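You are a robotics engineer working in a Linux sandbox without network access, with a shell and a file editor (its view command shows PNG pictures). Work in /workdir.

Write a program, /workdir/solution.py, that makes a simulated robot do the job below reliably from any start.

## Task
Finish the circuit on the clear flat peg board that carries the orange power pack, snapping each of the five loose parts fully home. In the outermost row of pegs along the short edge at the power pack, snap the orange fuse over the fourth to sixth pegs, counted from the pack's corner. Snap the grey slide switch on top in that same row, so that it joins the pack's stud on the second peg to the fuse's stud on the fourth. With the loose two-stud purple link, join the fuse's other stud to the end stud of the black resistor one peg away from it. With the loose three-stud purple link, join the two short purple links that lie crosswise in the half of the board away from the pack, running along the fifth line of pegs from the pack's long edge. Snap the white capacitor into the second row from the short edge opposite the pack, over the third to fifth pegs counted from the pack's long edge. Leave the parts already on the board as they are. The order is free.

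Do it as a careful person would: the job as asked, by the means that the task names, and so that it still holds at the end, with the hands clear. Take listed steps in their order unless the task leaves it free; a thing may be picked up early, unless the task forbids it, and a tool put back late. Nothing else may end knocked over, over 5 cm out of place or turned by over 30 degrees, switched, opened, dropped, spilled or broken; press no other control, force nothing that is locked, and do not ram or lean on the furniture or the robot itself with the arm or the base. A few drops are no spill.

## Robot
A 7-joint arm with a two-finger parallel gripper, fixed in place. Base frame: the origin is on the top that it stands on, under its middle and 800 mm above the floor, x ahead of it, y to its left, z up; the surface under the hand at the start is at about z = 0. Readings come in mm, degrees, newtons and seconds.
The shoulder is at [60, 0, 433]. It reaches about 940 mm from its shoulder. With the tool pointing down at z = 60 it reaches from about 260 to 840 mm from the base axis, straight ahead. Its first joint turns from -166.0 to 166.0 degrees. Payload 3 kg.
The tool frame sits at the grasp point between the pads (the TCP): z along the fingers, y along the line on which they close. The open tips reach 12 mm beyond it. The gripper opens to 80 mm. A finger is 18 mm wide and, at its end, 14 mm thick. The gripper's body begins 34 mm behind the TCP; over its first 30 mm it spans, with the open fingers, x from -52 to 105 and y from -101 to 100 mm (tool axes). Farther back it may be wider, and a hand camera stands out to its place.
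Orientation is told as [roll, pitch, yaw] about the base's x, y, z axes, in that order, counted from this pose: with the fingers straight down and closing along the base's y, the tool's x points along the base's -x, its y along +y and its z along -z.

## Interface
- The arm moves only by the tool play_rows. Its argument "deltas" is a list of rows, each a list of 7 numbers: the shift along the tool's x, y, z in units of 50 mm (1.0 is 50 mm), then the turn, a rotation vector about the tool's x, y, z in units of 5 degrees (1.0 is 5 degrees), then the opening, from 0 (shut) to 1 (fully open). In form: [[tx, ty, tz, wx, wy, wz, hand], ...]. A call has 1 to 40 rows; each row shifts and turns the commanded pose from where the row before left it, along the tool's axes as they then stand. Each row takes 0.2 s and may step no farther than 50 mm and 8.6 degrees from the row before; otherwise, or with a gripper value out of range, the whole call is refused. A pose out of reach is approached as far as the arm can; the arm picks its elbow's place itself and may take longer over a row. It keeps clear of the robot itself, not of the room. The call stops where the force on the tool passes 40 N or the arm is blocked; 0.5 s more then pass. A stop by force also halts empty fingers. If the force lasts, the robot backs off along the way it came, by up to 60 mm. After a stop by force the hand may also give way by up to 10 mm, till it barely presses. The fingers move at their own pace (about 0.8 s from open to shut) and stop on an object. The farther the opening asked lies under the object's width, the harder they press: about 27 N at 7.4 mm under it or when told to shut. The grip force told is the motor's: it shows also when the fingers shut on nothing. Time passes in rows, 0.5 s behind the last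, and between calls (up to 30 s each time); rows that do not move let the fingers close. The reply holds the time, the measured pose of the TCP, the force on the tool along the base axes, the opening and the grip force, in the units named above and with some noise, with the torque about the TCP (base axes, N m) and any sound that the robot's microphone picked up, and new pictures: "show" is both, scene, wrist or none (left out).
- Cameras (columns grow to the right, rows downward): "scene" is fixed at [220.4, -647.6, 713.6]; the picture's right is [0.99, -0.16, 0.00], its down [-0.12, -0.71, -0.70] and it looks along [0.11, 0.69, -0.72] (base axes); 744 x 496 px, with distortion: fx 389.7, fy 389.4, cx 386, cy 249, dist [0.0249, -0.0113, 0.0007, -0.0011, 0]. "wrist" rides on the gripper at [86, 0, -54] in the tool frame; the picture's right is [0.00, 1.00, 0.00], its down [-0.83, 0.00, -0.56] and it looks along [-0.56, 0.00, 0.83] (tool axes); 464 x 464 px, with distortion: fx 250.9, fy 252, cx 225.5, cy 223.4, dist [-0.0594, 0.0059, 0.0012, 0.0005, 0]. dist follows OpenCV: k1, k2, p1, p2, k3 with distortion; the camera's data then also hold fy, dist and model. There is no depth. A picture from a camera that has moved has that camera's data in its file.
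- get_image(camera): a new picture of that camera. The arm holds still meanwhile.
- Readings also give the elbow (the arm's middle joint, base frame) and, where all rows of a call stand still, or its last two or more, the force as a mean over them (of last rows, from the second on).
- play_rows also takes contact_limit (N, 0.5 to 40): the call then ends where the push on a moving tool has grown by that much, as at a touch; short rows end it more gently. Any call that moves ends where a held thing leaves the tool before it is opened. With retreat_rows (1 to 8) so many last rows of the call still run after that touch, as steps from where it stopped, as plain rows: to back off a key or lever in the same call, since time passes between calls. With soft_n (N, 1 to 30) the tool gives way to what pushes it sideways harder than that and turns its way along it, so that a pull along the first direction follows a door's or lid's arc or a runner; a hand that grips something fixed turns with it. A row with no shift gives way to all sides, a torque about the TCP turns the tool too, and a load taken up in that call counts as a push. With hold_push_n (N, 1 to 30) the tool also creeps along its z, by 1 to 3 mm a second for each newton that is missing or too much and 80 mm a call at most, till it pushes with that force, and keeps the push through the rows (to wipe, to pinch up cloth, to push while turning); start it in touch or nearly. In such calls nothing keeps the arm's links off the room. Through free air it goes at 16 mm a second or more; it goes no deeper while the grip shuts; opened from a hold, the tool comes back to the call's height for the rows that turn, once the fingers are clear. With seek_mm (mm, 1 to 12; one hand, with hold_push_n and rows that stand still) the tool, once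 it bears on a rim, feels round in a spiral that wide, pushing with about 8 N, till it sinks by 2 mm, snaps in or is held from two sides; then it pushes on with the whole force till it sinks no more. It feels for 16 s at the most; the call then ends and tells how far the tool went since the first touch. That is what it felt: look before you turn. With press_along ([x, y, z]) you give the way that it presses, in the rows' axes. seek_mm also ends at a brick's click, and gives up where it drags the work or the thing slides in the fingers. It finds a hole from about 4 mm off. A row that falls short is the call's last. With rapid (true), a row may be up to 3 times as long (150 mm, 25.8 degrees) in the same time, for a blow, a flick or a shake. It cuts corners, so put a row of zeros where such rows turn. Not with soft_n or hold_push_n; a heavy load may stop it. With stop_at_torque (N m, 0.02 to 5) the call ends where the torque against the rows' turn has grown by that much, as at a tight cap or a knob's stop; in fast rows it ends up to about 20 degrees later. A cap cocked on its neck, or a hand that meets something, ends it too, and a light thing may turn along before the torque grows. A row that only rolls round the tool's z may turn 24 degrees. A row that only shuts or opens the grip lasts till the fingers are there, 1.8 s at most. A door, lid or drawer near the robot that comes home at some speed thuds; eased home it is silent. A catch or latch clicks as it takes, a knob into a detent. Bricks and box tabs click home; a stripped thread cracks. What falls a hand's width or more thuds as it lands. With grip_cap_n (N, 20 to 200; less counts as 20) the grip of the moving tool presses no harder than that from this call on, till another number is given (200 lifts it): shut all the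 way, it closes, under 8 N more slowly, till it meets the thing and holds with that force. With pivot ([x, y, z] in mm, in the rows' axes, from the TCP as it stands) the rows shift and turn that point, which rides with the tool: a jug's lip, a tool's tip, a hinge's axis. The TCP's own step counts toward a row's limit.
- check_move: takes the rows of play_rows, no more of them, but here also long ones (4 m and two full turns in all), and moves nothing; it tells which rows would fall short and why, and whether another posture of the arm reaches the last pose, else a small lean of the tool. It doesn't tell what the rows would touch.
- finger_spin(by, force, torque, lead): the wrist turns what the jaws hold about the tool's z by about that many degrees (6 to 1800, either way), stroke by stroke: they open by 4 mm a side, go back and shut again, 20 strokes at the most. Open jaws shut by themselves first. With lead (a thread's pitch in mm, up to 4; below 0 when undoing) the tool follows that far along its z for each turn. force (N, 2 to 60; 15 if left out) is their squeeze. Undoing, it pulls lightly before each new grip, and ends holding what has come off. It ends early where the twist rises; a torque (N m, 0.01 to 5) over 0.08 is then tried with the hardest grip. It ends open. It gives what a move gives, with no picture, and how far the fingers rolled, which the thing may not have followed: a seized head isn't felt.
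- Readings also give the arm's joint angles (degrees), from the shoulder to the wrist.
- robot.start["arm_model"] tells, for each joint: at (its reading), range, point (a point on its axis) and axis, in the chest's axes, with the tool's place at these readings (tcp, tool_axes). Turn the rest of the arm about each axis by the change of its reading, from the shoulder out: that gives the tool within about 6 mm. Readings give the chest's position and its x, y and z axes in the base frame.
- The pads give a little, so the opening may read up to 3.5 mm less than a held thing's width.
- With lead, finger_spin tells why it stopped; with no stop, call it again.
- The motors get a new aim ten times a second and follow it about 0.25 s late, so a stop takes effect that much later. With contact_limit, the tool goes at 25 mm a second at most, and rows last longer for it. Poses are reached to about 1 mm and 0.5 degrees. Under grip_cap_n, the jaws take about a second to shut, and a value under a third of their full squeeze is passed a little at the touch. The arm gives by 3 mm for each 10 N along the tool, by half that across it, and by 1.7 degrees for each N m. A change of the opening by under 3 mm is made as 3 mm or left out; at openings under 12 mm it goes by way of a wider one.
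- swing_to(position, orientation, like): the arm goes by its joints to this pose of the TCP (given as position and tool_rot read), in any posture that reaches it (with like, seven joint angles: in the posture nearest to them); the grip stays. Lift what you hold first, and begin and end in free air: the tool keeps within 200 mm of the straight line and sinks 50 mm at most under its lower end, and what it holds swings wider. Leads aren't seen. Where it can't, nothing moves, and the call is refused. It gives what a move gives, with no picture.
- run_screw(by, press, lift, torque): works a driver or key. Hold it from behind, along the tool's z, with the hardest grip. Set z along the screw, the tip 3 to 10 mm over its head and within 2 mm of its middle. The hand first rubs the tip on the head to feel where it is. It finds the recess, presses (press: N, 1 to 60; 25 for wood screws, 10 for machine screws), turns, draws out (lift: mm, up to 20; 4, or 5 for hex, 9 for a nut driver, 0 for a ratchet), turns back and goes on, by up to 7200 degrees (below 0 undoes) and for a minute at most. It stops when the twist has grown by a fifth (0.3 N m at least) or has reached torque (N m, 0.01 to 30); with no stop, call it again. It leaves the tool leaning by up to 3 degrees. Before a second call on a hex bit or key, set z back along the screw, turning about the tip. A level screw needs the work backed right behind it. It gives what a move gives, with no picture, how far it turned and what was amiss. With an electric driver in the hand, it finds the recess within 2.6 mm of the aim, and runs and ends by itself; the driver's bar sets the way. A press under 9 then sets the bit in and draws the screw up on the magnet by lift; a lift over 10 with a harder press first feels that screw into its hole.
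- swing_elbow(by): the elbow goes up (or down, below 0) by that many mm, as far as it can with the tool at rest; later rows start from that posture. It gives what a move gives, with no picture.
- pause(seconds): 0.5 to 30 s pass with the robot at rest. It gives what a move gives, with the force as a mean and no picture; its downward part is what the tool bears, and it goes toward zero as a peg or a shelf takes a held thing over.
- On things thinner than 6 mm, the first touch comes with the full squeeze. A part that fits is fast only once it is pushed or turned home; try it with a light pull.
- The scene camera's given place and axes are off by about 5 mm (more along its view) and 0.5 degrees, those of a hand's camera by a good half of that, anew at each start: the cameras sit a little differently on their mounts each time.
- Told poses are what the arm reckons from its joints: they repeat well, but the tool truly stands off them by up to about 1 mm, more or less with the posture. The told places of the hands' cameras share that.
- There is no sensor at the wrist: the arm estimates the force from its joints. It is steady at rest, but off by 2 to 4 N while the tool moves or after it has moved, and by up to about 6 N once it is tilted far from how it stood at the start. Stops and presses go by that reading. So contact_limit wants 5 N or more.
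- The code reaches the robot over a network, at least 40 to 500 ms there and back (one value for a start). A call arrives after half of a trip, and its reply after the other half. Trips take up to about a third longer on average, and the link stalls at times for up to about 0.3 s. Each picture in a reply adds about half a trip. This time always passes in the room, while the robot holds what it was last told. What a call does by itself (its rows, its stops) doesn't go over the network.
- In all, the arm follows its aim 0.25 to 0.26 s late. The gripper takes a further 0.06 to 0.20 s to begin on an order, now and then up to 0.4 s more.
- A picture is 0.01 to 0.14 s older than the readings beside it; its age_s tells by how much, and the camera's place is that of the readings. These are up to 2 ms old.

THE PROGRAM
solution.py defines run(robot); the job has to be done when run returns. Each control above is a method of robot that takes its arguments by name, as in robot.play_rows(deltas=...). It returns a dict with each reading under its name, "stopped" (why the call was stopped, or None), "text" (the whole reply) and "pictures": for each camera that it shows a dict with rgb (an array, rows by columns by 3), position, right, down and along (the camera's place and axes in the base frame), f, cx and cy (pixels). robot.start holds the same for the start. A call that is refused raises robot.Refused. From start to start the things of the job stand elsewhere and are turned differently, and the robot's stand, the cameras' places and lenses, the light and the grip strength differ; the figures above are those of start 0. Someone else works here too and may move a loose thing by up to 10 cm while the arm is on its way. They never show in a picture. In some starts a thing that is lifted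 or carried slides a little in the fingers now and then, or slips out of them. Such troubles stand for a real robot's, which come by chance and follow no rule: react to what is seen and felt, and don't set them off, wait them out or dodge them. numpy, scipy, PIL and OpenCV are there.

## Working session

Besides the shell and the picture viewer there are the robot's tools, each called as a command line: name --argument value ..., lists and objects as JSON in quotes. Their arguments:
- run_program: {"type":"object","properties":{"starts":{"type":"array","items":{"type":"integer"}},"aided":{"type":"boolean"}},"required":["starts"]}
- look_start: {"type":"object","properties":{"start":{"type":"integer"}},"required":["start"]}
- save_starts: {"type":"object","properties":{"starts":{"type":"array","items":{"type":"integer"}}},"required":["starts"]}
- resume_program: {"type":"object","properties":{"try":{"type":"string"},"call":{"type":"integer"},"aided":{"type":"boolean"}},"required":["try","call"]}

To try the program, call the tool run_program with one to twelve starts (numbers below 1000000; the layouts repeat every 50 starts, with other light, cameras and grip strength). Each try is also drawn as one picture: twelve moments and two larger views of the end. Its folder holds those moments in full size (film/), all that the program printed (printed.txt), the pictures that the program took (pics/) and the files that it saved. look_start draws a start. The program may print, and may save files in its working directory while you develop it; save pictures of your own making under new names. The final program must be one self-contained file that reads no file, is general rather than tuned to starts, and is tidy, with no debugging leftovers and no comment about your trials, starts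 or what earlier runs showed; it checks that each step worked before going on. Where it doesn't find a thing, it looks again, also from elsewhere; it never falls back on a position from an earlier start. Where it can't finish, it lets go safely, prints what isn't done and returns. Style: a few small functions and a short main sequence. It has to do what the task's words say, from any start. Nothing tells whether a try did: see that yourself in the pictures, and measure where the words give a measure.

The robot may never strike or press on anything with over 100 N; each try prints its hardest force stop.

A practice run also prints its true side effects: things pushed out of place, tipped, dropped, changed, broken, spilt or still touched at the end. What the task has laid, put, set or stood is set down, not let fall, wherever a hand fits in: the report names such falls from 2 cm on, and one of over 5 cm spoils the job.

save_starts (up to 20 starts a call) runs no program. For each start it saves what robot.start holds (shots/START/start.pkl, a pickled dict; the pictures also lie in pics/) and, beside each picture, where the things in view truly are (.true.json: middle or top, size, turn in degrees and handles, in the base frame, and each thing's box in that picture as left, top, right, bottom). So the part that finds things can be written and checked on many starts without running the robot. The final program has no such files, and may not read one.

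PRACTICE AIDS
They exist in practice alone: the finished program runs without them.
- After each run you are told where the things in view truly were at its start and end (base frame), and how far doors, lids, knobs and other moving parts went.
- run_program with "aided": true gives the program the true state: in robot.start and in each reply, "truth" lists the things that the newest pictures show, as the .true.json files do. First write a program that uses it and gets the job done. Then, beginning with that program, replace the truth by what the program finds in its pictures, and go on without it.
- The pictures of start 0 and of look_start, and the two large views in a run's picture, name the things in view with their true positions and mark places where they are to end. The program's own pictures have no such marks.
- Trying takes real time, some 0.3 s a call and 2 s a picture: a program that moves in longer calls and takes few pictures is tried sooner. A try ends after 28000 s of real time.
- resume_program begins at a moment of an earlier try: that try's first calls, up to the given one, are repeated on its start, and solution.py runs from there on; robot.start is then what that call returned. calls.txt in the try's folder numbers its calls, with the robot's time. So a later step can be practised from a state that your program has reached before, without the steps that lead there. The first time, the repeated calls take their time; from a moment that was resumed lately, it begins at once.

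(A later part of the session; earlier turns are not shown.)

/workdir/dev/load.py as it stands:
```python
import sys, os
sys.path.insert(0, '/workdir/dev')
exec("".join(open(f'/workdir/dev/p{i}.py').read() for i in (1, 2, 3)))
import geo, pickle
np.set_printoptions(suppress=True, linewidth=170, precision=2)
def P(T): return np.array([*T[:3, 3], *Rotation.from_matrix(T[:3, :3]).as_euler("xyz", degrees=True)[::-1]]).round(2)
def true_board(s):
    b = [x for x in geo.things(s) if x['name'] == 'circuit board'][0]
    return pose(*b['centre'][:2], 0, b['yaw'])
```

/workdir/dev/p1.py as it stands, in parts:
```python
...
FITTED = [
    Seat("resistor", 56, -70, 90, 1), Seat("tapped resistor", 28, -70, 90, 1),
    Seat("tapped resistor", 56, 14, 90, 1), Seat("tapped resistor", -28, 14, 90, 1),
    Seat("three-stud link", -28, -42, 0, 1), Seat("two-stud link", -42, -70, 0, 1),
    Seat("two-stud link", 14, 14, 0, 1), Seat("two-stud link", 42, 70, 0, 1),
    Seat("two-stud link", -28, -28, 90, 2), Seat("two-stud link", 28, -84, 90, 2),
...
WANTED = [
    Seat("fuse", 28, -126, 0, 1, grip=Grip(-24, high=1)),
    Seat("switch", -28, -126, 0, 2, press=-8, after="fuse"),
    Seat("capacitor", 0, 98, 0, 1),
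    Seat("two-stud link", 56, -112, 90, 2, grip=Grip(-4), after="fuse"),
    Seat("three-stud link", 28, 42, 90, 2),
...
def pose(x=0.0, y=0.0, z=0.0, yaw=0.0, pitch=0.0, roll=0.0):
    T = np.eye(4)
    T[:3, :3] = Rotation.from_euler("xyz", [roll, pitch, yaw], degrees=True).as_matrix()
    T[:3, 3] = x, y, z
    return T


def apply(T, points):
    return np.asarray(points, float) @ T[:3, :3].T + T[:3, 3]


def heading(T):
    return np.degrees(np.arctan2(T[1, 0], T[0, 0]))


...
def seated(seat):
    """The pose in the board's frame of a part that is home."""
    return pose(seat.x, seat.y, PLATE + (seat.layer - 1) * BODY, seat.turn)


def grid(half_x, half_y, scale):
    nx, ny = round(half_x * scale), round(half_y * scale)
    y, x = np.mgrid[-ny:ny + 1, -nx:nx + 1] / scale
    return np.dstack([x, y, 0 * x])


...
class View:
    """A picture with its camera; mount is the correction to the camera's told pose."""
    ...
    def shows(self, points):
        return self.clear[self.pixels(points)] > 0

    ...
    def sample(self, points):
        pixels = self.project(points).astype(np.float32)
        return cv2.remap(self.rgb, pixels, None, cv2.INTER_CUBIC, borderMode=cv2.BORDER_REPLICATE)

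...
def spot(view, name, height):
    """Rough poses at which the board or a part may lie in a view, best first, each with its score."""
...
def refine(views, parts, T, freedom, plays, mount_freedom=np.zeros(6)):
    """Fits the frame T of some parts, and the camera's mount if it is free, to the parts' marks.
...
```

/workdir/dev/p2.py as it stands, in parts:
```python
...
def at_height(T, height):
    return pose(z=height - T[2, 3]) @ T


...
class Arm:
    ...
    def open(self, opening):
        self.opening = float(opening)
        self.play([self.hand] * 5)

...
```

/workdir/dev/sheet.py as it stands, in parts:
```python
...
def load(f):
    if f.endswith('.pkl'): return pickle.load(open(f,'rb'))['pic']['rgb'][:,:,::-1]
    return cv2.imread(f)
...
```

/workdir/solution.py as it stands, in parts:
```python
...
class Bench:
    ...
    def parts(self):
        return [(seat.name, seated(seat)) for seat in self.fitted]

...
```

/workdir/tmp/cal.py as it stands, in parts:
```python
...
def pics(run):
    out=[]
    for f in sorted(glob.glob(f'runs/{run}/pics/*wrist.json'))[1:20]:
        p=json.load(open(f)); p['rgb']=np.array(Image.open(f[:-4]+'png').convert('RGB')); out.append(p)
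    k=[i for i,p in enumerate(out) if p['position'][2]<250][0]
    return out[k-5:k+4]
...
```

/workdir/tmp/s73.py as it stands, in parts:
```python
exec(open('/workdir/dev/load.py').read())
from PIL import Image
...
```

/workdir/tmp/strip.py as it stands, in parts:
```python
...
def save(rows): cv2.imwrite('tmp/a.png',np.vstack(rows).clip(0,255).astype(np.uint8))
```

run_program --starts '[30,31,32,33,34]'

```text
start 30: the program ran to its end; ended at 447 s after 301 calls; force stops 0; side effects: none; picture: runs/077_start30/film.png
truly, at the start (base frame, mm): circuit board middle [192.0, -527.0, 4.0], turned -38.0 degrees; short link middle [268.0, -498.0, 10.0], turned -38.0 degrees; tapped resistor middle [178.0, -498.0, 10.0], turned -38.0 degrees; short link middle [211.0, -524.0, 10.0], turned -38.0 degrees; tapped resistor middle [244.0, -550.0, 10.0], turned -38.0 degrees; short link middle [152.0, -532.0, 17.0], turned -38.0 degrees; short link middle [219.0, -583.0, 17.0], turned -38.0 degrees; lower medium link middle [144.0, -543.0, 10.0], turned -38.0 degrees; short link middle [115.0, -556.0, 10.0], turned -38.0 degrees; tapped resistor middle [171.0, -599.0, 10.0], turned -38.0 degrees; short link middle [162.0, -610.0, 17.0], turned -38.0 degrees; resistor module middle [193.0, -616.0, 10.0], turned -38.0 degrees; power pack middle [76.0, -561.0, 16.0], turned -38.0 degrees; upper medium link middle [191.0, -191.0, 5.0], turned -135.0 degrees; red led module middle [564.0, -588.0, 150.0], turned -135.0 degrees; short link middle [575.0, -560.0, 110.0], turned -135.0 degrees
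truly, at the end (base frame, mm): circuit board middle [192.0, -529.0, 4.0], turned -38.0 degrees; upper medium link middle [240.0, -513.0, 17.0], turned 141.0 degrees; short link middle [268.0, -500.0, 10.0], turned -38.0 degrees; short link middle [212.0, -526.0, 10.0], turned -38.0 degrees; tapped resistor middle [245.0, -552.0, 10.0], turned -38.0 degrees; short link middle [219.0, -585.0, 17.0], turned -38.0 degrees; capacitor module middle [252.0, -452.0, 10.0], turned 142.0 degrees; tapped resistor middle [179.0, -500.0, 10.0], turned -38.0 degrees; short link middle [153.0, -533.0, 17.0], turned -38.0 degrees; lower medium link middle [144.0, -544.0, 10.0], turned -38.0 degrees; tapped resistor middle [171.0, -601.0, 10.0], turned -38.0 degrees; resistor module middle [193.0, -618.0, 10.0], turned -38.0 degrees; short link middle [162.0, -612.0, 17.0], turned -38.0 degrees; short link middle [116.0, -558.0, 10.0], turned -38.0 degrees; jack plug middle [81.0, -539.0, 35.0], turned -38.0 degrees; short link middle [167.0, -651.0, 17.0], turned 141.0 degrees
truly, parts that move: main switch slides from 0 (shut) to 6 (open) mm: 0 at the start, 0 to 0 on the way, 0 at the end
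Fitted: the fuse.
Fitted: the switch.
Fitted: the capacitor.
Fitted: the two-stud link.
Fitted: the three-stud link.

start 31: the program ran to its end; ended at 596 s after 377 calls; force stops 0; side effects: none; picture: runs/077_start31/film.png
truly, at the start (base frame, mm): circuit board middle [341.0, -550.0, 4.0], turned 2.0 degrees; fuse module middle [495.0, -184.0, 5.0], turned -135.0 degrees; capacitor module middle [552.0, -240.0, 6.0], turned -135.0 degrees; main switch middle [441.0, -125.0, 12.0], slid to 0.0 (shut 0.0, open 6.0); slide switch module middle [438.0, -127.0, 5.0], turned -135.0 degrees; medium link middle [639.0, -466.0, 43.0], turned -135.0 degrees; short link middle [276.0, -106.0, 5.0], turned -135.0 degrees; short link middle [595.0, -540.0, 110.0], turned -135.0 degrees; short link middle [575.0, -560.0, 110.0], turned -135.0 degrees; short link middle [380.0, -479.0, 10.0], turned 2.0 degrees; red led module middle [564.0, -588.0, 150.0], turned -135.0 degrees; upper medium link middle [191.0, -191.0, 5.0], turned -135.0 degrees; tapped resistor middle [396.0, -534.0, 10.0], turned 2.0 degrees; short link middle [354.0, -536.0, 10.0], turned 2.0 degrees; short link middle [398.0, -576.0, 17.0], turned 2.0 degrees; tapped resistor middle [312.0, -537.0, 10.0], turned 2.0 degrees
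truly, at the end (base frame, mm): circuit board middle [338.0, -549.0, 4.0], turned 6.0 degrees; upper medium link middle [361.0, -504.0, 17.0], turned -175.0 degrees; short link middle [373.0, -475.0, 10.0], turned 6.0 degrees; short link middle [350.0, -533.0, 10.0], turned 6.0 degrees; capacitor module middle [328.0, -451.0, 10.0], turned -175.0 degrees; tapped resistor middle [308.0, -538.0, 10.0], turned 6.0 degrees; short link middle [312.0, -579.0, 17.0], turned 6.0 degrees; tapped resistor middle [392.0, -529.0, 10.0], turned 6.0 degrees; short link middle [396.0, -571.0, 17.0], turned 6.0 degrees; lower medium link middle [314.0, -593.0, 10.0], turned 6.0 degrees; jack plug middle [265.0, -633.0, 35.0], turned 6.0 degrees; short link middle [374.0, -630.0, 17.0], turned 6.0 degrees; tapped resistor middle [372.0, -616.0, 10.0], turned 6.0 degrees; short link middle [303.0, -623.0, 10.0], turned 6.0 degrees; resistor module middle [400.0, -613.0, 10.0], turned 6.0 degrees; lead middle [253.0, -667.0, 43.0]
truly, parts that move: main switch slides from 0 (shut) to 6 (open) mm: 0 at the start, 0 to 0 on the way, 0 at the end
Setback: stopped in row 2: the held thing left the tool; the commanded pose is now the measured one
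Setback: the board didn't slide far enough
Fitted: the fuse.
Fitted: the switch.
Fitted: the capacitor.
Fitted: the two-stud link.
Fitted: the three-stud link.

start 32: the program ran to its end; ended at 515 s after 300 calls; force stops 0; side effects: none; picture: runs/077_start32/film.png
truly, at the start (base frame, mm): circuit board middle [219.0, -407.0, 4.0], turned 41.0 degrees; main switch middle [441.0, -125.0, 12.0], slid to 0.0 (shut 0.0, open 6.0); slide switch module middle [438.0, -127.0, 5.0], turned -135.0 degrees; fuse module middle [495.0, -184.0, 5.0], turned -135.0 degrees; capacitor module middle [552.0, -240.0, 6.0], turned -135.0 degrees; short link middle [276.0, -106.0, 5.0], turned -135.0 degrees; upper medium link middle [191.0, -191.0, 5.0], turned -135.0 degrees; tapped resistor middle [252.0, -360.0, 10.0], turned 41.0 degrees; short link middle [280.0, -391.0, 17.0], turned 41.0 degrees; medium link middle [639.0, -466.0, 43.0], turned -135.0 degrees; short link middle [205.0, -327.0, 10.0], turned 41.0 degrees; resistor module middle [308.0, -423.0, 10.0], turned 41.0 degrees
truly, at the end (base frame, mm): circuit board middle [219.0, -407.0, 4.0], turned 41.0 degrees; upper medium link middle [212.0, -357.0, 17.0], turned -139.0 degrees; short link middle [220.0, -387.0, 10.0], turned 41.0 degrees; short link middle [204.0, -327.0, 10.0], turned 41.0 degrees; tapped resistor middle [251.0, -360.0, 10.0], turned 41.0 degrees; short link middle [279.0, -391.0, 17.0], turned 41.0 degrees; capacitor module middle [154.0, -334.0, 10.0], turned 40.0 degrees; tapped resistor middle [188.0, -415.0, 10.0], turned 41.0 degrees; short link middle [216.0, -447.0, 17.0], turned 41.0 degrees; lower medium link middle [226.0, -457.0,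 10.0], turned 41.0 degrees; tapped resistor middle [286.0, -441.0, 10.0], turned 41.0 degrees; resistor module middle [307.0, -423.0, 10.0], turned 41.0 degrees; short link middle [295.0, -452.0, 17.0], turned 41.0 degrees; short link middle [234.0, -487.0, 10.0], turned 41.0 degrees; jack plug middle [209.0, -518.0, 35.0], turned 41.0 degrees; short link middle [335.0, -454.0, 17.0], turned -139.0 degrees
truly, parts that move: main switch slides from 0 (shut) to 6 (open) mm: 0 at the start, 0 to 0 on the way, 0 at the end
Fitted: the fuse.
Fitted: the switch.
Fitted: the capacitor.
Fitted: the two-stud link.
Fitted: the three-stud link.

start 33: the program ran to its end; ended at 475 s after 295 calls; force stops 1, the hardest at 40 N; side effects: none; picture: runs/077_start33/film.png
truly, at the start (base frame, mm): circuit board middle [813.0, 128.0, 4.0], turned -123.0 degrees; fuse module middle [467.0, 283.0, 5.0], turned -45.0 degrees; main switch middle [408.0, 229.0, 12.0], slid to 0.0 (shut 0.0, open 6.0); capacitor module middle [523.0, 340.0, 6.0], turned -45.0 degrees; slide switch module middle [410.0, 226.0, 5.0], turned -45.0 degrees; short link middle [389.0, 64.0, 5.0], turned -45.0 degrees; medium link middle [749.0, 427.0, 43.0], turned -45.0 degrees; lead middle [774.0, 267.0, 43.0]; short link middle [823.0, 383.0, 110.0], turned -45.0 degrees
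truly, at the end (base frame, mm): circuit board middle [814.0, 130.0, 4.0], turned -128.0 degrees; short link middle [757.0, 102.0, 17.0], turned -128.0 degrees; tapped resistor middle [791.0, 77.0, 10.0], turned -128.0 degrees; upper medium link middle [830.0, 82.0, 17.0], turned 52.0 degrees; short link middle [816.0, 110.0, 10.0], turned -128.0 degrees; resistor module middle [724.0, 128.0, 10.0], turned -128.0 degrees; short link middle [843.0, 54.0, 10.0], turned -128.0 degrees; short link middle [730.0, 159.0, 17.0], turned -128.0 degrees; tapped resistor middle [741.0, 150.0, 10.0], turned -128.0 degrees; short link middle [691.0, 153.0, 17.0], turned 52.0 degrees; short link middle [808.0, 169.0, 17.0], turned -128.0 degrees; tapped resistor middle [842.0, 143.0, 10.0], turned -128.0 degrees; lower medium link middle [797.0, 177.0, 10.0], turned -128.0 degrees; capacitor module middle [891.0, 70.0, 10.0], turned -127.0 degrees; fuse module middle [697.0, 184.0, 10.0], turned -128.0 degrees; jack plug middle [802.0, 240.0, 35.0], turned -128.0 degrees
truly, parts that move: main switch slides from 0 (shut) to 6 (open) mm: 0 at the start, 0 to 0 on the way, 0 at the end
Fitted: the fuse.
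Fitted: the switch.
Fitted: the capacitor.
Fitted: the two-stud link.
Fitted: the three-stud link.

start 34: the program ran to its end; ended at 430 s after 264 calls; force stops 0; side effects: none; picture: runs/077_start34/film.png
truly, at the start (base frame, mm): circuit board middle [561.0, 595.0, 4.0], turned -104.0 degrees; slide switch module middle [180.0, 500.0, 5.0], turned 0.0 degrees; fuse module middle [180.0, 580.0, 5.0], turned 0.0 degrees; capacitor module middle [180.0, 660.0, 6.0], turned 0.0 degrees
truly, at the end (base frame, mm): circuit board middle [559.0, 596.0, 4.0], turned -108.0 degrees; short link middle [515.0, 552.0, 17.0], turned -108.0 degrees; tapped resistor middle [555.0, 539.0, 10.0], turned -108.0 degrees; upper medium link middle [590.0, 556.0, 17.0], turned 72.0 degrees; short link middle [568.0, 578.0, 10.0], turned -108.0 degrees; resistor module middle [475.0, 565.0, 10.0], turned -108.0 degrees; short link middle [470.0, 596.0, 17.0], turned -108.0 degrees; short link middle [612.0, 534.0, 10.0], turned -108.0 degrees; tapped resistor middle [484.0, 591.0, 10.0], turned -108.0 degrees; short link middle [435.0, 578.0, 17.0], turned 73.0 degrees; short link middle [541.0, 631.0, 17.0], turned -108.0 degrees; tapped resistor middle [581.0, 618.0, 10.0], turned -108.0 degrees; lower medium link middle [528.0, 636.0, 10.0], turned -108.0 degrees; capacitor module middle [652.0, 566.0, 10.0], turned -108.0 degrees; fuse module middle [430.0, 609.0, 10.0], turned -109.0 degrees; jack plug middle [511.0, 697.0, 35.0], turned -108.0 degrees
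truly, parts that move: main switch slides from 0 (shut) to 6 (open) mm: 0 at the start, 0 to 0 on the way, 0 at the end
Fitted: the fuse.
Fitted: the switch.
Fitted: the capacitor.
Fitted: the two-stud link.
Fitted: the three-stud link.
```

```bash
cd /workdir; cp solution.py tmp/final_candidate.py; cat > tmp/chk.py <<'E'
import numpy as np,sys
def chk(n,b,**parts):
    a=np.radians(b[2]); R=np.array([[np.cos(a),np.sin(a)],[-np.sin(a),np.cos(a)]])
    want=dict(three=(28,42,17),two=(56,-112,17),cap=(0,98,10),fuse=(28,-126,10),sw=(-28,-126,17))
    print(n,*[f"{k}:{np.round(np.r_[R@(np.array(p[:2])-b[:2]),p[2]]-want[k],0)}" for k,p in parts.items()])
if __name__=="__main__":
    chk(30,(192,-529,-38),three=(240,-513,17),cap=(252,-452,10),two=(167,-651,17))
    chk(31,(338,-549,6),three=(361,-504,17),cap=(328,-451,10))
    chk(32,(219,-407,41),three=(212,-357,17),cap=(154,-334,10),two=(335,-454,17))
    chk(33,(814,130,-128),three=(830,82,17),cap=(891,70,10),two=(691,153,17),fuse=(697,184,10))
    chk(34,(559,596,-108),three=(590,556,17),cap=(652,566,10),two=(435,578,17),fuse=(430,609,10))
E
python3 tmp/chk.py; ls runs/077_start30/film; ls runs/077_start30/pics | tail -8
```

```text
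30 three:[-0.  0.  0.] cap:[-0. -0.  0.] two:[-1.  0.  0.]
31 three:[-0.  0.  0.] cap:[0. 1. 0.]
32 three:[-0.  0.  0.] cap:[-1. -0.  0.] two:[1. 0. 0.]
33 three:[-0.  0.  0.] cap:[-0. -0.  0.] two:[2. 1. 0.] fuse:[1. 1. 0.]
34 three:[ 0. -0.  0.] cap:[-0. -0.  0.] two:[-1. -0.  0.] fuse:[-1. -1.  0.]
00_0s.png
01_27s.png
02_57s.png
03_86s.png
04_107s.png
05_137s.png
06_166s.png
07_214s.png
08_254s.png
09_315s.png
10_375s.png
11_447s.png
309_wrist.json
309_wrist.png
312_wrist.json
312_wrist.png
319_wrist.json
319_wrist.png
320_wrist.json
320_wrist.png
```

View /workdir/runs/077_start31/film.png

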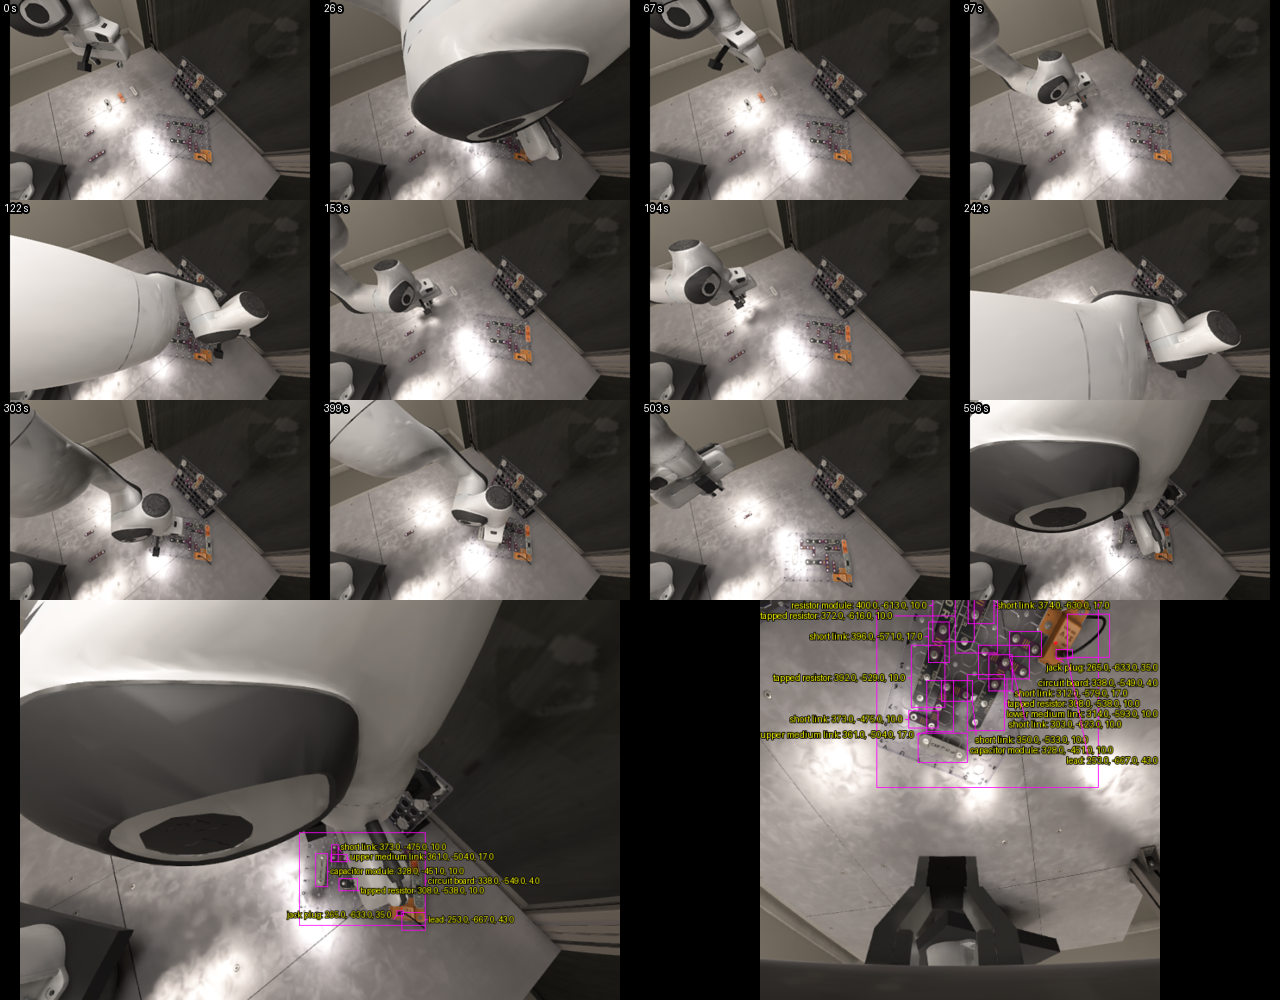

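run_program --starts '[35,36,37,38,39]'

```text
start 35: the program ran to its end; ended at 402 s after 271 calls; force stops 0; side effects: none; picture: runs/078_start35/film.png
truly, at the start (base frame, mm): circuit board middle [553.0, 138.0, 4.0], turned 16.0 degrees; short link middle [270.0, 320.0, 5.0], turned -90.0 degrees; main switch middle [400.0, 423.0, 12.0], slid to 0.0 (shut 0.0, open 6.0); slide switch module middle [400.0, 420.0, 5.0], turned -90.0 degrees; upper medium link middle [270.0, 200.0, 5.0], turned -90.0 degrees; fuse module middle [480.0, 420.0, 5.0], turned -90.0 degrees; tapped resistor middle [522.0, 143.0, 10.0], turned 16.0 degrees; short link middle [573.0, 217.0, 10.0], turned 16.0 degrees; short link middle [562.0, 155.0, 10.0], turned 16.0 degrees; short link middle [534.0, 103.0, 17.0], turned 16.0 degrees; capacitor module middle [560.0, 420.0, 6.0], turned -90.0 degrees; tapped resistor middle [603.0, 167.0, 10.0], turned 16.0 degrees; lower medium link middle [538.0, 90.0, 10.0], turned 16.0 degrees; jack plug middle [498.0, 41.0, 35.0], turned 16.0 degrees; short link middle [533.0, 59.0, 10.0], turned 16.0 degrees; short link middle [615.0, 127.0, 17.0], turned 16.0 degrees
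truly, at the end (base frame, mm): circuit board middle [553.0, 138.0, 4.0], turned 17.0 degrees; upper medium link middle [568.0, 186.0, 17.0], turned -162.0 degrees; short link middle [574.0, 217.0, 10.0], turned 17.0 degrees; short link middle [563.0, 155.0, 10.0], turned 17.0 degrees; tapped resistor middle [603.0, 167.0, 10.0], turned 17.0 degrees; short link middle [615.0, 127.0, 17.0], turned 17.0 degrees; capacitor module middle [525.0, 232.0, 10.0], turned 18.0 degrees; tapped resistor middle [522.0, 143.0, 10.0], turned 17.0 degrees; short link middle [534.0, 103.0, 17.0], turned 17.0 degrees; lower medium link middle [538.0, 90.0, 10.0], turned 17.0 degrees; tapped resistor middle [600.0, 79.0, 10.0], turned 17.0 degrees; resistor module middle [627.0, 87.0, 10.0], turned 17.0 degrees; short link middle [604.0, 65.0, 17.0], turned 17.0 degrees; short link middle [533.0, 59.0, 10.0], turned 17.0 degrees; jack plug middle [498.0, 41.0, 35.0], turned 17.0 degrees; short link middle [639.0, 47.0, 17.0], turned 17.0 degrees
truly, parts that move: main switch slides from 0 (shut) to 6 (open) mm: 0 at the start, 0 to 0 on the way, 0 at the end
Fitted: the fuse.
Fitted: the switch.
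Fitted: the capacitor.
Fitted: the two-stud link.
Fitted: the three-stud link.

start 36: the program ran to its end; ended at 434 s after 289 calls; force stops 0; side effects: none; picture: runs/078_start36/film.png
truly, at the start (base frame, mm): circuit board middle [447.0, 698.0, 4.0], turned 108.0 degrees; main switch middle [127.0, 550.0, 12.0], slid to 0.0 (shut 0.0, open 6.0); slide switch module middle [130.0, 550.0, 5.0], turned 0.0 degrees; short link middle [230.0, 420.0, 5.0], turned 0.0 degrees; fuse module middle [130.0, 630.0, 5.0], turned 0.0 degrees; upper medium link middle [350.0, 420.0, 5.0], turned 0.0 degrees; capacitor module middle [130.0, 710.0, 6.0], turned 0.0 degrees; short link middle [367.0, 716.0, 10.0], turned 108.0 degrees; tapped resistor middle [442.0, 667.0, 10.0], turned 108.0 degrees; short link middle [429.0, 707.0, 10.0], turned 108.0 degrees; tapped resistor middle [416.0, 747.0, 10.0], turned 108.0 degrees; short link middle [482.0, 680.0, 17.0], turned 108.0 degrees; lower medium link middle [496.0, 684.0, 10.0], turned 108.0 degrees; short link middle [456.0, 760.0, 17.0], turned 108.0 degrees; jack plug middle [545.0, 645.0, 35.0], turned 108.0 degrees; short link middle [527.0, 680.0, 10.0], turned 108.0 degrees
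truly, at the end (base frame, mm): circuit board middle [449.0, 702.0, 4.0], turned 107.0 degrees; jack plug middle [546.0, 648.0, 35.0], turned 107.0 degrees; short link middle [484.0, 684.0, 17.0], turned 107.0 degrees; tapped resistor middle [444.0, 671.0, 10.0], turned 107.0 degrees; lead middle [581.0, 644.0, 43.0]; upper medium link middle [400.0, 716.0, 17.0], turned -72.0 degrees; short link middle [431.0, 711.0, 10.0], turned 107.0 degrees; lower medium link middle [497.0, 688.0, 10.0], turned 107.0 degrees; capacitor module middle [355.0, 673.0, 10.0], turned -73.0 degrees; short link middle [528.0, 683.0, 10.0], turned 107.0 degrees; power pack middle [564.0, 665.0, 16.0], turned 107.0 degrees; short link middle [369.0, 721.0, 10.0], turned 107.0 degrees; short link middle [459.0, 764.0, 17.0], turned 107.0 degrees; tapped resistor middle [419.0, 751.0, 10.0], turned 107.0 degrees; short link middle [520.0, 754.0, 17.0], turned 107.0 degrees; main switch middle [576.0, 716.0, 25.0], slid to 0.0 (shut 0.0, open 6.0)
truly, parts that move: main switch slides from 0 (shut) to 6 (open) mm: 0 at the start, 0 to 0 on the way, 0 at the end
Fitted: the fuse.
Fitted: the switch.
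Fitted: the capacitor.
Fitted: the two-stud link.
Fitted: the three-stud link.

start 37: the program ran to its end; ended at 478 s after 303 calls; force stops 0; side effects: none; picture: runs/078_start37/film.png
truly, at the start (base frame, mm): circuit board middle [555.0, -201.0, 4.0], turned 137.0 degrees; short link middle [591.0, -120.0, 17.0], turned 137.0 degrees; resistor module middle [561.0, -112.0, 10.0], turned 137.0 degrees; short link middle [533.0, -143.0, 17.0], turned 137.0 degrees; tapped resistor middle [582.0, -131.0, 10.0], turned 137.0 degrees; tapped resistor middle [504.0, -174.0, 10.0], turned 137.0 degrees; short link middle [595.0, -199.0, 17.0], turned 137.0 degrees; lower medium link middle [604.0, -189.0, 10.0], turned 137.0 degrees; short link middle [535.0, -202.0, 10.0], turned 137.0 degrees; short link middle [633.0, -178.0, 10.0], turned 137.0 degrees; jack plug middle [666.0, -199.0, 35.0], turned 137.0 degrees; lead middle [699.0, -185.0, 43.0]; tapped resistor middle [566.0, -230.0, 10.0], turned 137.0 degrees; power pack middle [673.0, -176.0, 16.0], turned 137.0 degrees; short link middle [477.0, -224.0, 10.0], turned 137.0 degrees; red led module middle [815.0, -68.0, 150.0], turned -90.0 degrees
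truly, at the end (base frame, mm): circuit board middle [554.0, -205.0, 4.0], turned 137.0 degrees; upper medium link middle [505.0, -216.0, 17.0], turned -41.0 degrees; short link middle [476.0, -227.0, 10.0], turned 137.0 degrees; short link middle [535.0, -205.0, 10.0], turned 137.0 degrees; tapped resistor middle [504.0, -177.0, 10.0], turned 137.0 degrees; short link middle [532.0, -146.0, 17.0], turned 137.0 degrees; capacitor module middle [488.0, -276.0, 10.0], turned 138.0 degrees; tapped resistor middle [566.0, -234.0, 10.0], turned 137.0 degrees; short link middle [594.0, -203.0, 17.0], turned 137.0 degrees; lower medium link middle [604.0, -193.0, 10.0], turned 137.0 degrees; tapped resistor middle [581.0, -134.0, 10.0], turned 137.0 degrees; resistor module middle [561.0, -115.0, 10.0], turned 137.0 degrees; short link middle [591.0, -124.0, 17.0], turned 137.0 degrees; short link middle [633.0, -182.0, 10.0], turned 137.0 degrees; jack plug middle [666.0, -203.0, 35.0], turned 137.0 degrees; power pack middle [672.0, -179.0, 16.0], turned 137.0 degrees
truly, parts that move: main switch slides from 0 (shut) to 6 (open) mm: 0 at the start, 0 to 0 on the way, 0 at the end
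Fitted: the fuse.
Fitted: the switch.
Fitted: the capacitor.
Fitted: the two-stud link.
Fitted: the three-stud link.

start 38: the program ran to its end; ended at 454 s after 266 calls; force stops 0; side effects: none; picture: runs/078_start38/film.png
truly, at the start (base frame, mm): circuit board middle [489.0, 552.0, 4.0], turned -172.0 degrees; fuse module middle [180.0, 480.0, 5.0], turned 0.0 degrees; main switch middle [177.0, 400.0, 12.0], slid to 0.0 (shut 0.0, open 6.0); slide switch module middle [180.0, 400.0, 5.0], turned 0.0 degrees; capacitor module middle [180.0, 560.0, 6.0], turned 0.0 degrees; short link middle [280.0, 270.0, 5.0], turned 0.0 degrees
truly, at the end (base frame, mm): circuit board middle [490.0, 552.0, 4.0], turned -176.0 degrees; jack plug middle [564.0, 635.0, 35.0], turned -176.0 degrees; short link middle [515.0, 582.0, 17.0], turned -176.0 degrees; tapped resistor middle [519.0, 541.0, 10.0], turned -176.0 degrees; lead middle [576.0, 668.0, 43.0]; upper medium link middle [465.0, 508.0, 17.0], turned 3.0 degrees; lower medium link middle [514.0, 596.0, 10.0], turned -176.0 degrees; short link middle [477.0, 537.0, 10.0], turned -176.0 degrees; capacitor module middle [497.0, 455.0, 10.0], turned -177.0 degrees; short link middle [526.0, 625.0, 10.0], turned -176.0 degrees; power pack middle [551.0, 656.0, 16.0], turned -176.0 degrees; short link middle [453.0, 479.0, 10.0], turned -176.0 degrees; short link middle [432.0, 576.0, 17.0], turned -176.0 degrees; tapped resistor middle [435.0, 534.0, 10.0], turned -176.0 degrees; short link middle [455.0, 634.0, 17.0], turned -176.0 degrees; main switch middle [511.0, 680.0, 25.0], slid to 0.0 (shut 0.0, open 6.0)
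truly, parts that move: main switch slides from 0 (shut) to 6 (open) mm: 0 at the start, 0 to 0 on the way, 0 at the end
Fitted: the fuse.
Fitted: the switch.
Fitted: the capacitor.
Fitted: the two-stud link.
Fitted: the three-stud link.

start 39: the program ran to its end; ended at 480 s after 306 calls; force stops 1, the hardest at 40 N; side effects: none; picture: runs/078_start39/film.png
truly, at the start (base frame, mm): circuit board middle [331.0, -426.0, 4.0], turned -161.0 degrees; lead middle [386.0, -291.0, 43.0]; jack plug middle [382.0, -327.0, 35.0], turned -161.0 degrees; power pack middle [365.0, -310.0, 16.0], turned -161.0 degrees; short link middle [348.0, -346.0, 10.0], turned -161.0 degrees; fuse module middle [495.0, -184.0, 5.0], turned -135.0 degrees; short link middle [348.0, -390.0, 17.0], turned -161.0 degrees; lower medium link middle [344.0, -377.0, 10.0], turned -161.0 degrees; main switch middle [441.0, -125.0, 12.0], slid to 0.0 (shut 0.0, open 6.0); capacitor module middle [552.0, -240.0, 6.0], turned -135.0 degrees; slide switch module middle [438.0, -127.0, 5.0], turned -135.0 degrees; short link middle [277.0, -355.0, 17.0], turned -161.0 degrees; tapped resistor middle [282.0, -368.0, 10.0], turned -161.0 degrees; tapped resistor middle [362.0, -430.0, 10.0], turned -161.0 degrees; resistor module middle [255.0, -378.0, 10.0], turned -161.0 degrees; short link middle [322.0, -443.0, 10.0], turned -161.0 degrees
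truly, at the end (base frame, mm): circuit board middle [333.0, -426.0, 4.0], turned -161.0 degrees; upper medium link middle [320.0, -475.0, 17.0], turned 19.0 degrees; short link middle [316.0, -506.0, 10.0], turned -161.0 degrees; short link middle [324.0, -444.0, 10.0], turned -161.0 degrees; tapped resistor middle [284.0, -458.0, 10.0], turned -161.0 degrees; short link middle [271.0, -418.0, 17.0], turned -161.0 degrees; capacitor module middle [364.0, -519.0, 10.0], turned -161.0 degrees; tapped resistor middle [364.0, -431.0, 10.0], turned -161.0 degrees; short link middle [350.0, -391.0, 17.0], turned -161.0 degrees; lower medium link middle [346.0, -378.0, 10.0], turned -161.0 degrees; tapped resistor middle [284.0, -369.0, 10.0], turned -161.0 degrees; resistor module middle [257.0, -378.0, 10.0], turned -161.0 degrees; short link middle [279.0, -356.0, 17.0], turned -161.0 degrees; short link middle [350.0, -347.0, 10.0], turned -161.0 degrees; jack plug middle [384.0, -327.0, 35.0], turned -161.0 degrees; short link middle [243.0, -339.0, 17.0], turned 20.0 degrees
truly, parts that move: main switch slides from 0 (shut) to 6 (open) mm: 0 at the start, 0 to 0 on the way, 0 at the end
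Fitted: the fuse.
Fitted: the switch.
Fitted: the capacitor.
Fitted: the two-stud link.
Fitted: the three-stud link.
```

```bash
cd /workdir; python3 - <<'E'
import sys; sys.path.insert(0,'tmp')
from chk import chk
chk(35,(553,138,17),three=(568,186,17),cap=(525,232,10),two=(639,47,17))
chk(36,(449,702,107),three=(400,716,17),cap=(355,673,10))
chk(37,(554,-205,137),three=(505,-216,17),cap=(488,-276,10))
chk(38,(490,552,-176),three=(465,508,17),cap=(497,455,10))
chk(39,(333,-426,-161),three=(320,-475,17),cap=(364,-519,10),two=(243,-339,17))
E
cat > tmp/mont.py <<'E'
exec(open('/workdir/dev/load.py').read())
import json, glob
from PIL import Image
from multiprocessing import Pool
cv2.setNumThreads(1)
parts=[(s.name,seated(s)) for s in FITTED]
def job(a):
    run,end=a
    fs=sorted(glob.glob(f'runs/{run}/pics/*wrist.json'))[::-1]
    tiles=[]
    for f in fs[:26]:
        p=json.load(open(f)); p['rgb']=np.array(Image.open(f[:-4]+'png').convert('RGB')); v=View(p)
        cands=[pose(end[0],end[1],0,end[2])]+([T for _,T in spot(v,'board',12)[:1]] if p['position'][2]>180 else [])
        for c in cands:
            b,(ag,)=refine([v],parts,c,(10,10,6,3,0,0),(9,4))
            if ag.sum()>=max(6,.6*len(ag)): break
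        else: continue
        row=apply(b,[[x,-126,19] for x in (-56,-28,0,28,56)]+[[56,-98,19]])
        if v.shows(row).sum()>=5:
            im=v.sample(apply(b@pose(0,-108,17),grid(100,42,2.2))).clip(0,255).astype(np.uint8).copy()
            cv2.putText(im,f"{run[4:]} pic {f.split('/')[-1][:3]} of {fs[0].split('/')[-1][:3]}",(4,178),0,.5,(255,255,0),1)
            tiles.append(im)
            if len(tiles)==2: break
    while len(tiles)<2: tiles.append(np.zeros((185,441,3),np.uint8))
    return np.hstack(tiles)
J=eval(sys.argv[1])
with Pool(2) as p: t=p.map(job,J)
h=len(t)//2
Image.fromarray(np.hstack([np.vstack(t[:h]),np.vstack(t[h:])])).save('tmp/mont.png')
E
time python3 tmp/mont.py "[('077_start30',(192,-529,-38)),('077_start31',(338,-549,6)),('077_start32',(219,-407,41)),('077_start33',(814,130,-128)),('077_start34',(559,596,-108)),('078_start35',(553,138,17)),('078_start36',(449,702,107)),('078_start37',(554,-205,137)),('078_start38',(490,552,-176)),('078_start39',(333,-426,-161))]"
```

```text
35 three:[ 0. -0.  0.] cap:[1. 0. 0.] two:[-0. -0.  0.]
36 three:[-0.  1.  0.] cap:[-0.  0.  0.]
37 three:[ 0. -1.  0.] cap:[-0. -1.  0.]
38 three:[0. 0. 0.] cap:[-0. -1.  0.]
39 three:[0. 0. 0.] cap:[1. 0. 0.] two:[1. 0. 0.]
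real	0m49.811s
user	1m28.534s
sys	0m0.677s
```

View /workdir/tmp/mont.png

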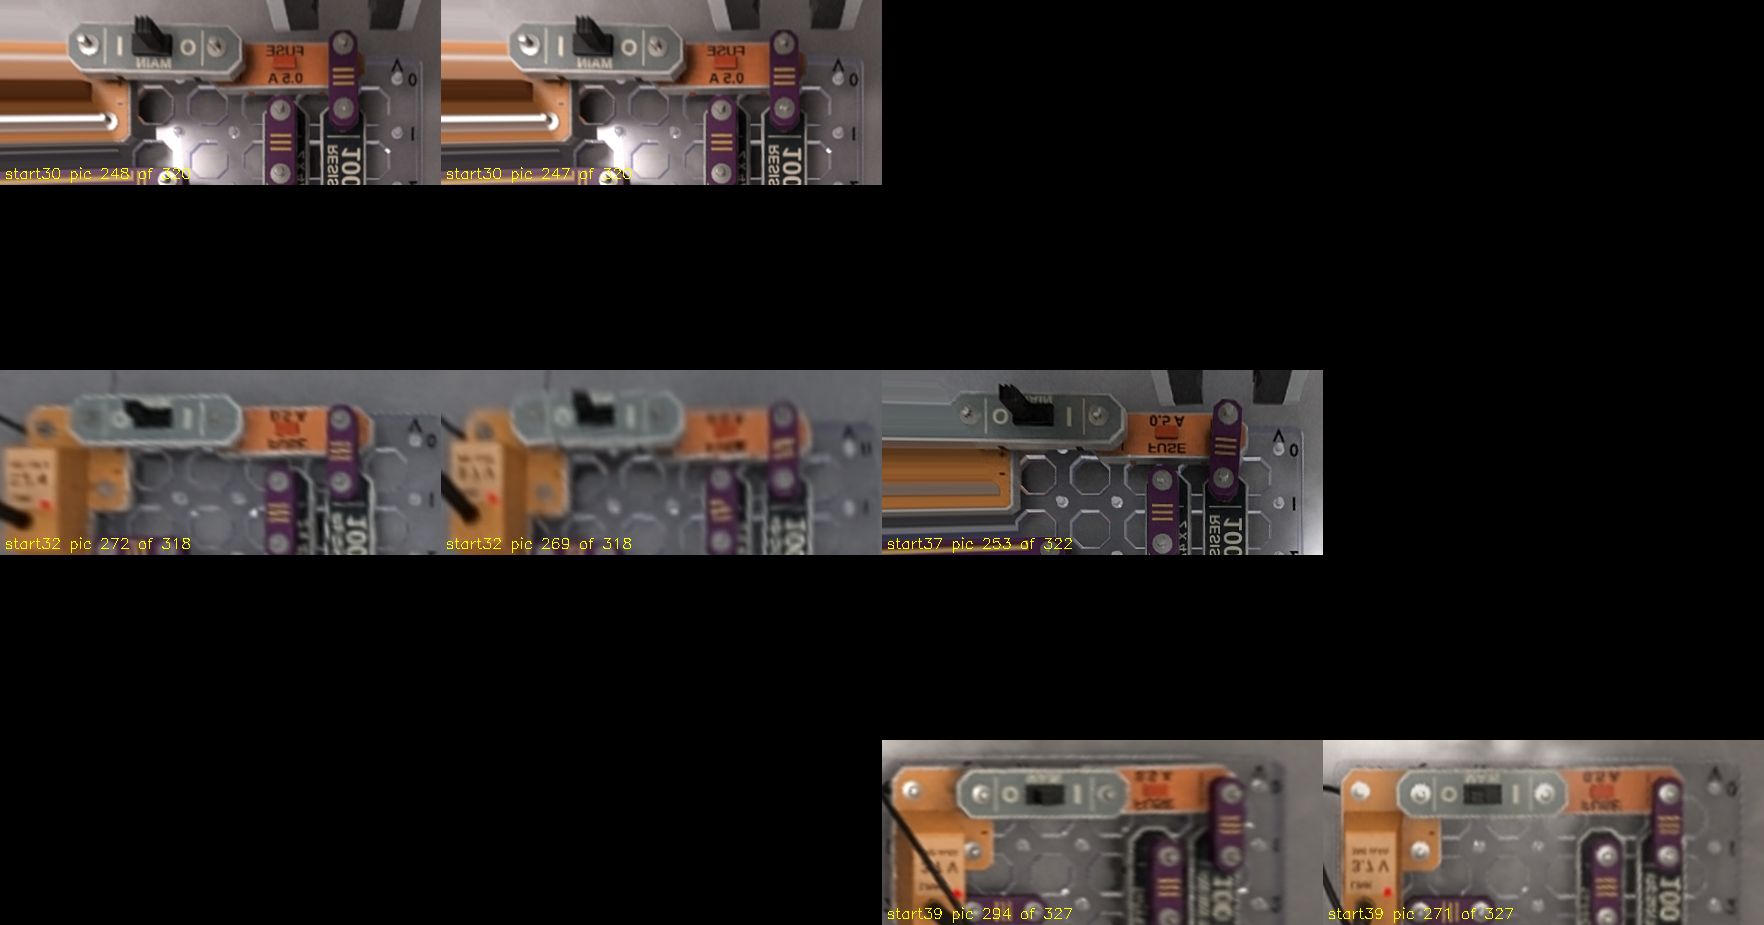

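```bash
cd /workdir; python3 - <<'E'
s=open('tmp/mont.py').read()
s=s.replace("for f in fs[:26]:","for f in fs[:45]:")
s=s.replace("        for c in cands:","""        hand=v.told@inv(np.array([[0,.83,.56,-86],[1,0,0,0],[0,.56,-.83,54],[0,0,0,1.]]))
        hand=pose(*hand[:2,3],0,heading(hand))
        if p['position'][2]<130: cands+=[at_height(hand@inv(seated(WANTED[3])@pose(-4,yaw=sd)),0) for sd in (0,180)]
        for c in cands:""")
s=s.replace("ag.sum()>=max(6,.6*len(ag))","ag.sum()>=max(4,.6*len(ag))").replace("v.shows(row).sum()>=5","v.shows(row).sum()>=4")
s=s.replace(".clip(0,255).astype(np.uint8).copy()",".clip(0,255).astype(np.uint8)[::-1].copy()")
open('tmp/mont.py','w').write(s)
E
time python3 tmp/mont.py "[('077_start31',(338,-549,6)),('077_start33',(814,130,-128)),('077_start34',(559,596,-108)),('078_start35',(553,138,17)),('078_start36',(449,702,107)),('078_start38',(490,552,-176))]"; for r in 077_start31 077_start33 077_start34 078_start35 078_start36 078_start38; do echo $r $(ls runs/$r/pics/*wrist.png | wc -l) $(grep -c get_image runs/$r/calls.txt); done
```

```text
077_start31 84 84
077_start33 58 58
077_start34 50 50
078_start35 62 62
078_start36 54 54
078_start38 55 55
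real	1m3.453s
user	1m42.368s
sys	0m0.408s
```

View /workdir/tmp/mont.png

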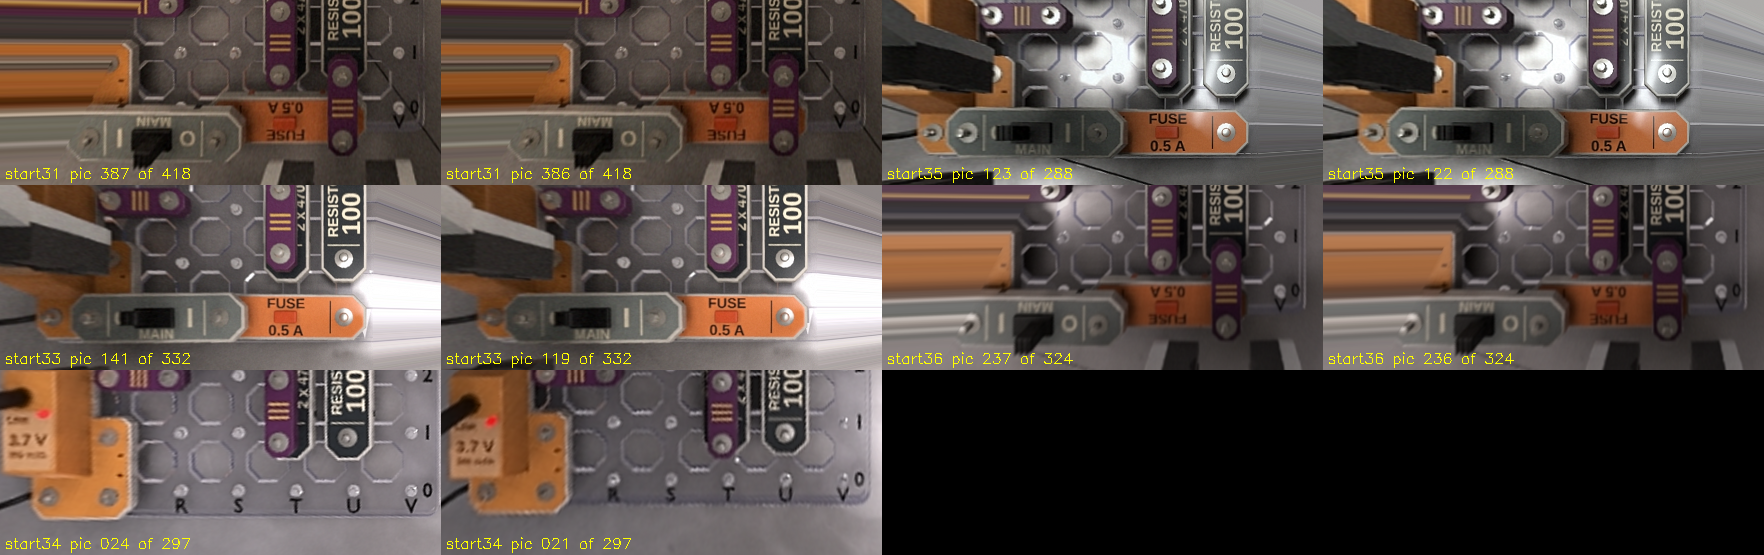

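```bash
cd /workdir; python3 - <<'E'
import glob,numpy as np,cv2
from PIL import Image
rows=[]
for r in ('077_start34','078_start38'):
    fs=sorted(glob.glob(f'runs/{r}/pics/*wrist.png'))
    sel=fs[-27:]
    ims=[]
    for f in sel:
        im=cv2.resize(np.array(Image.open(f).convert('RGB'))[:340],(210,154),interpolation=cv2.INTER_AREA); cv2.putText(im,r[-2:]+':'+f.split('/')[-1][:3],(2,150),0,.45,(255,255,0),1); ims.append(im)
    rows+=[np.hstack(ims[i:i+9]) for i in (0,9,18)]
Image.fromarray(np.vstack(rows)).save('tmp/mont.png')
E
cmp solution.py tmp/final_candidate.py && cmp solution.py runs/078_start39/solution.py && echo same
```

```text
same
```

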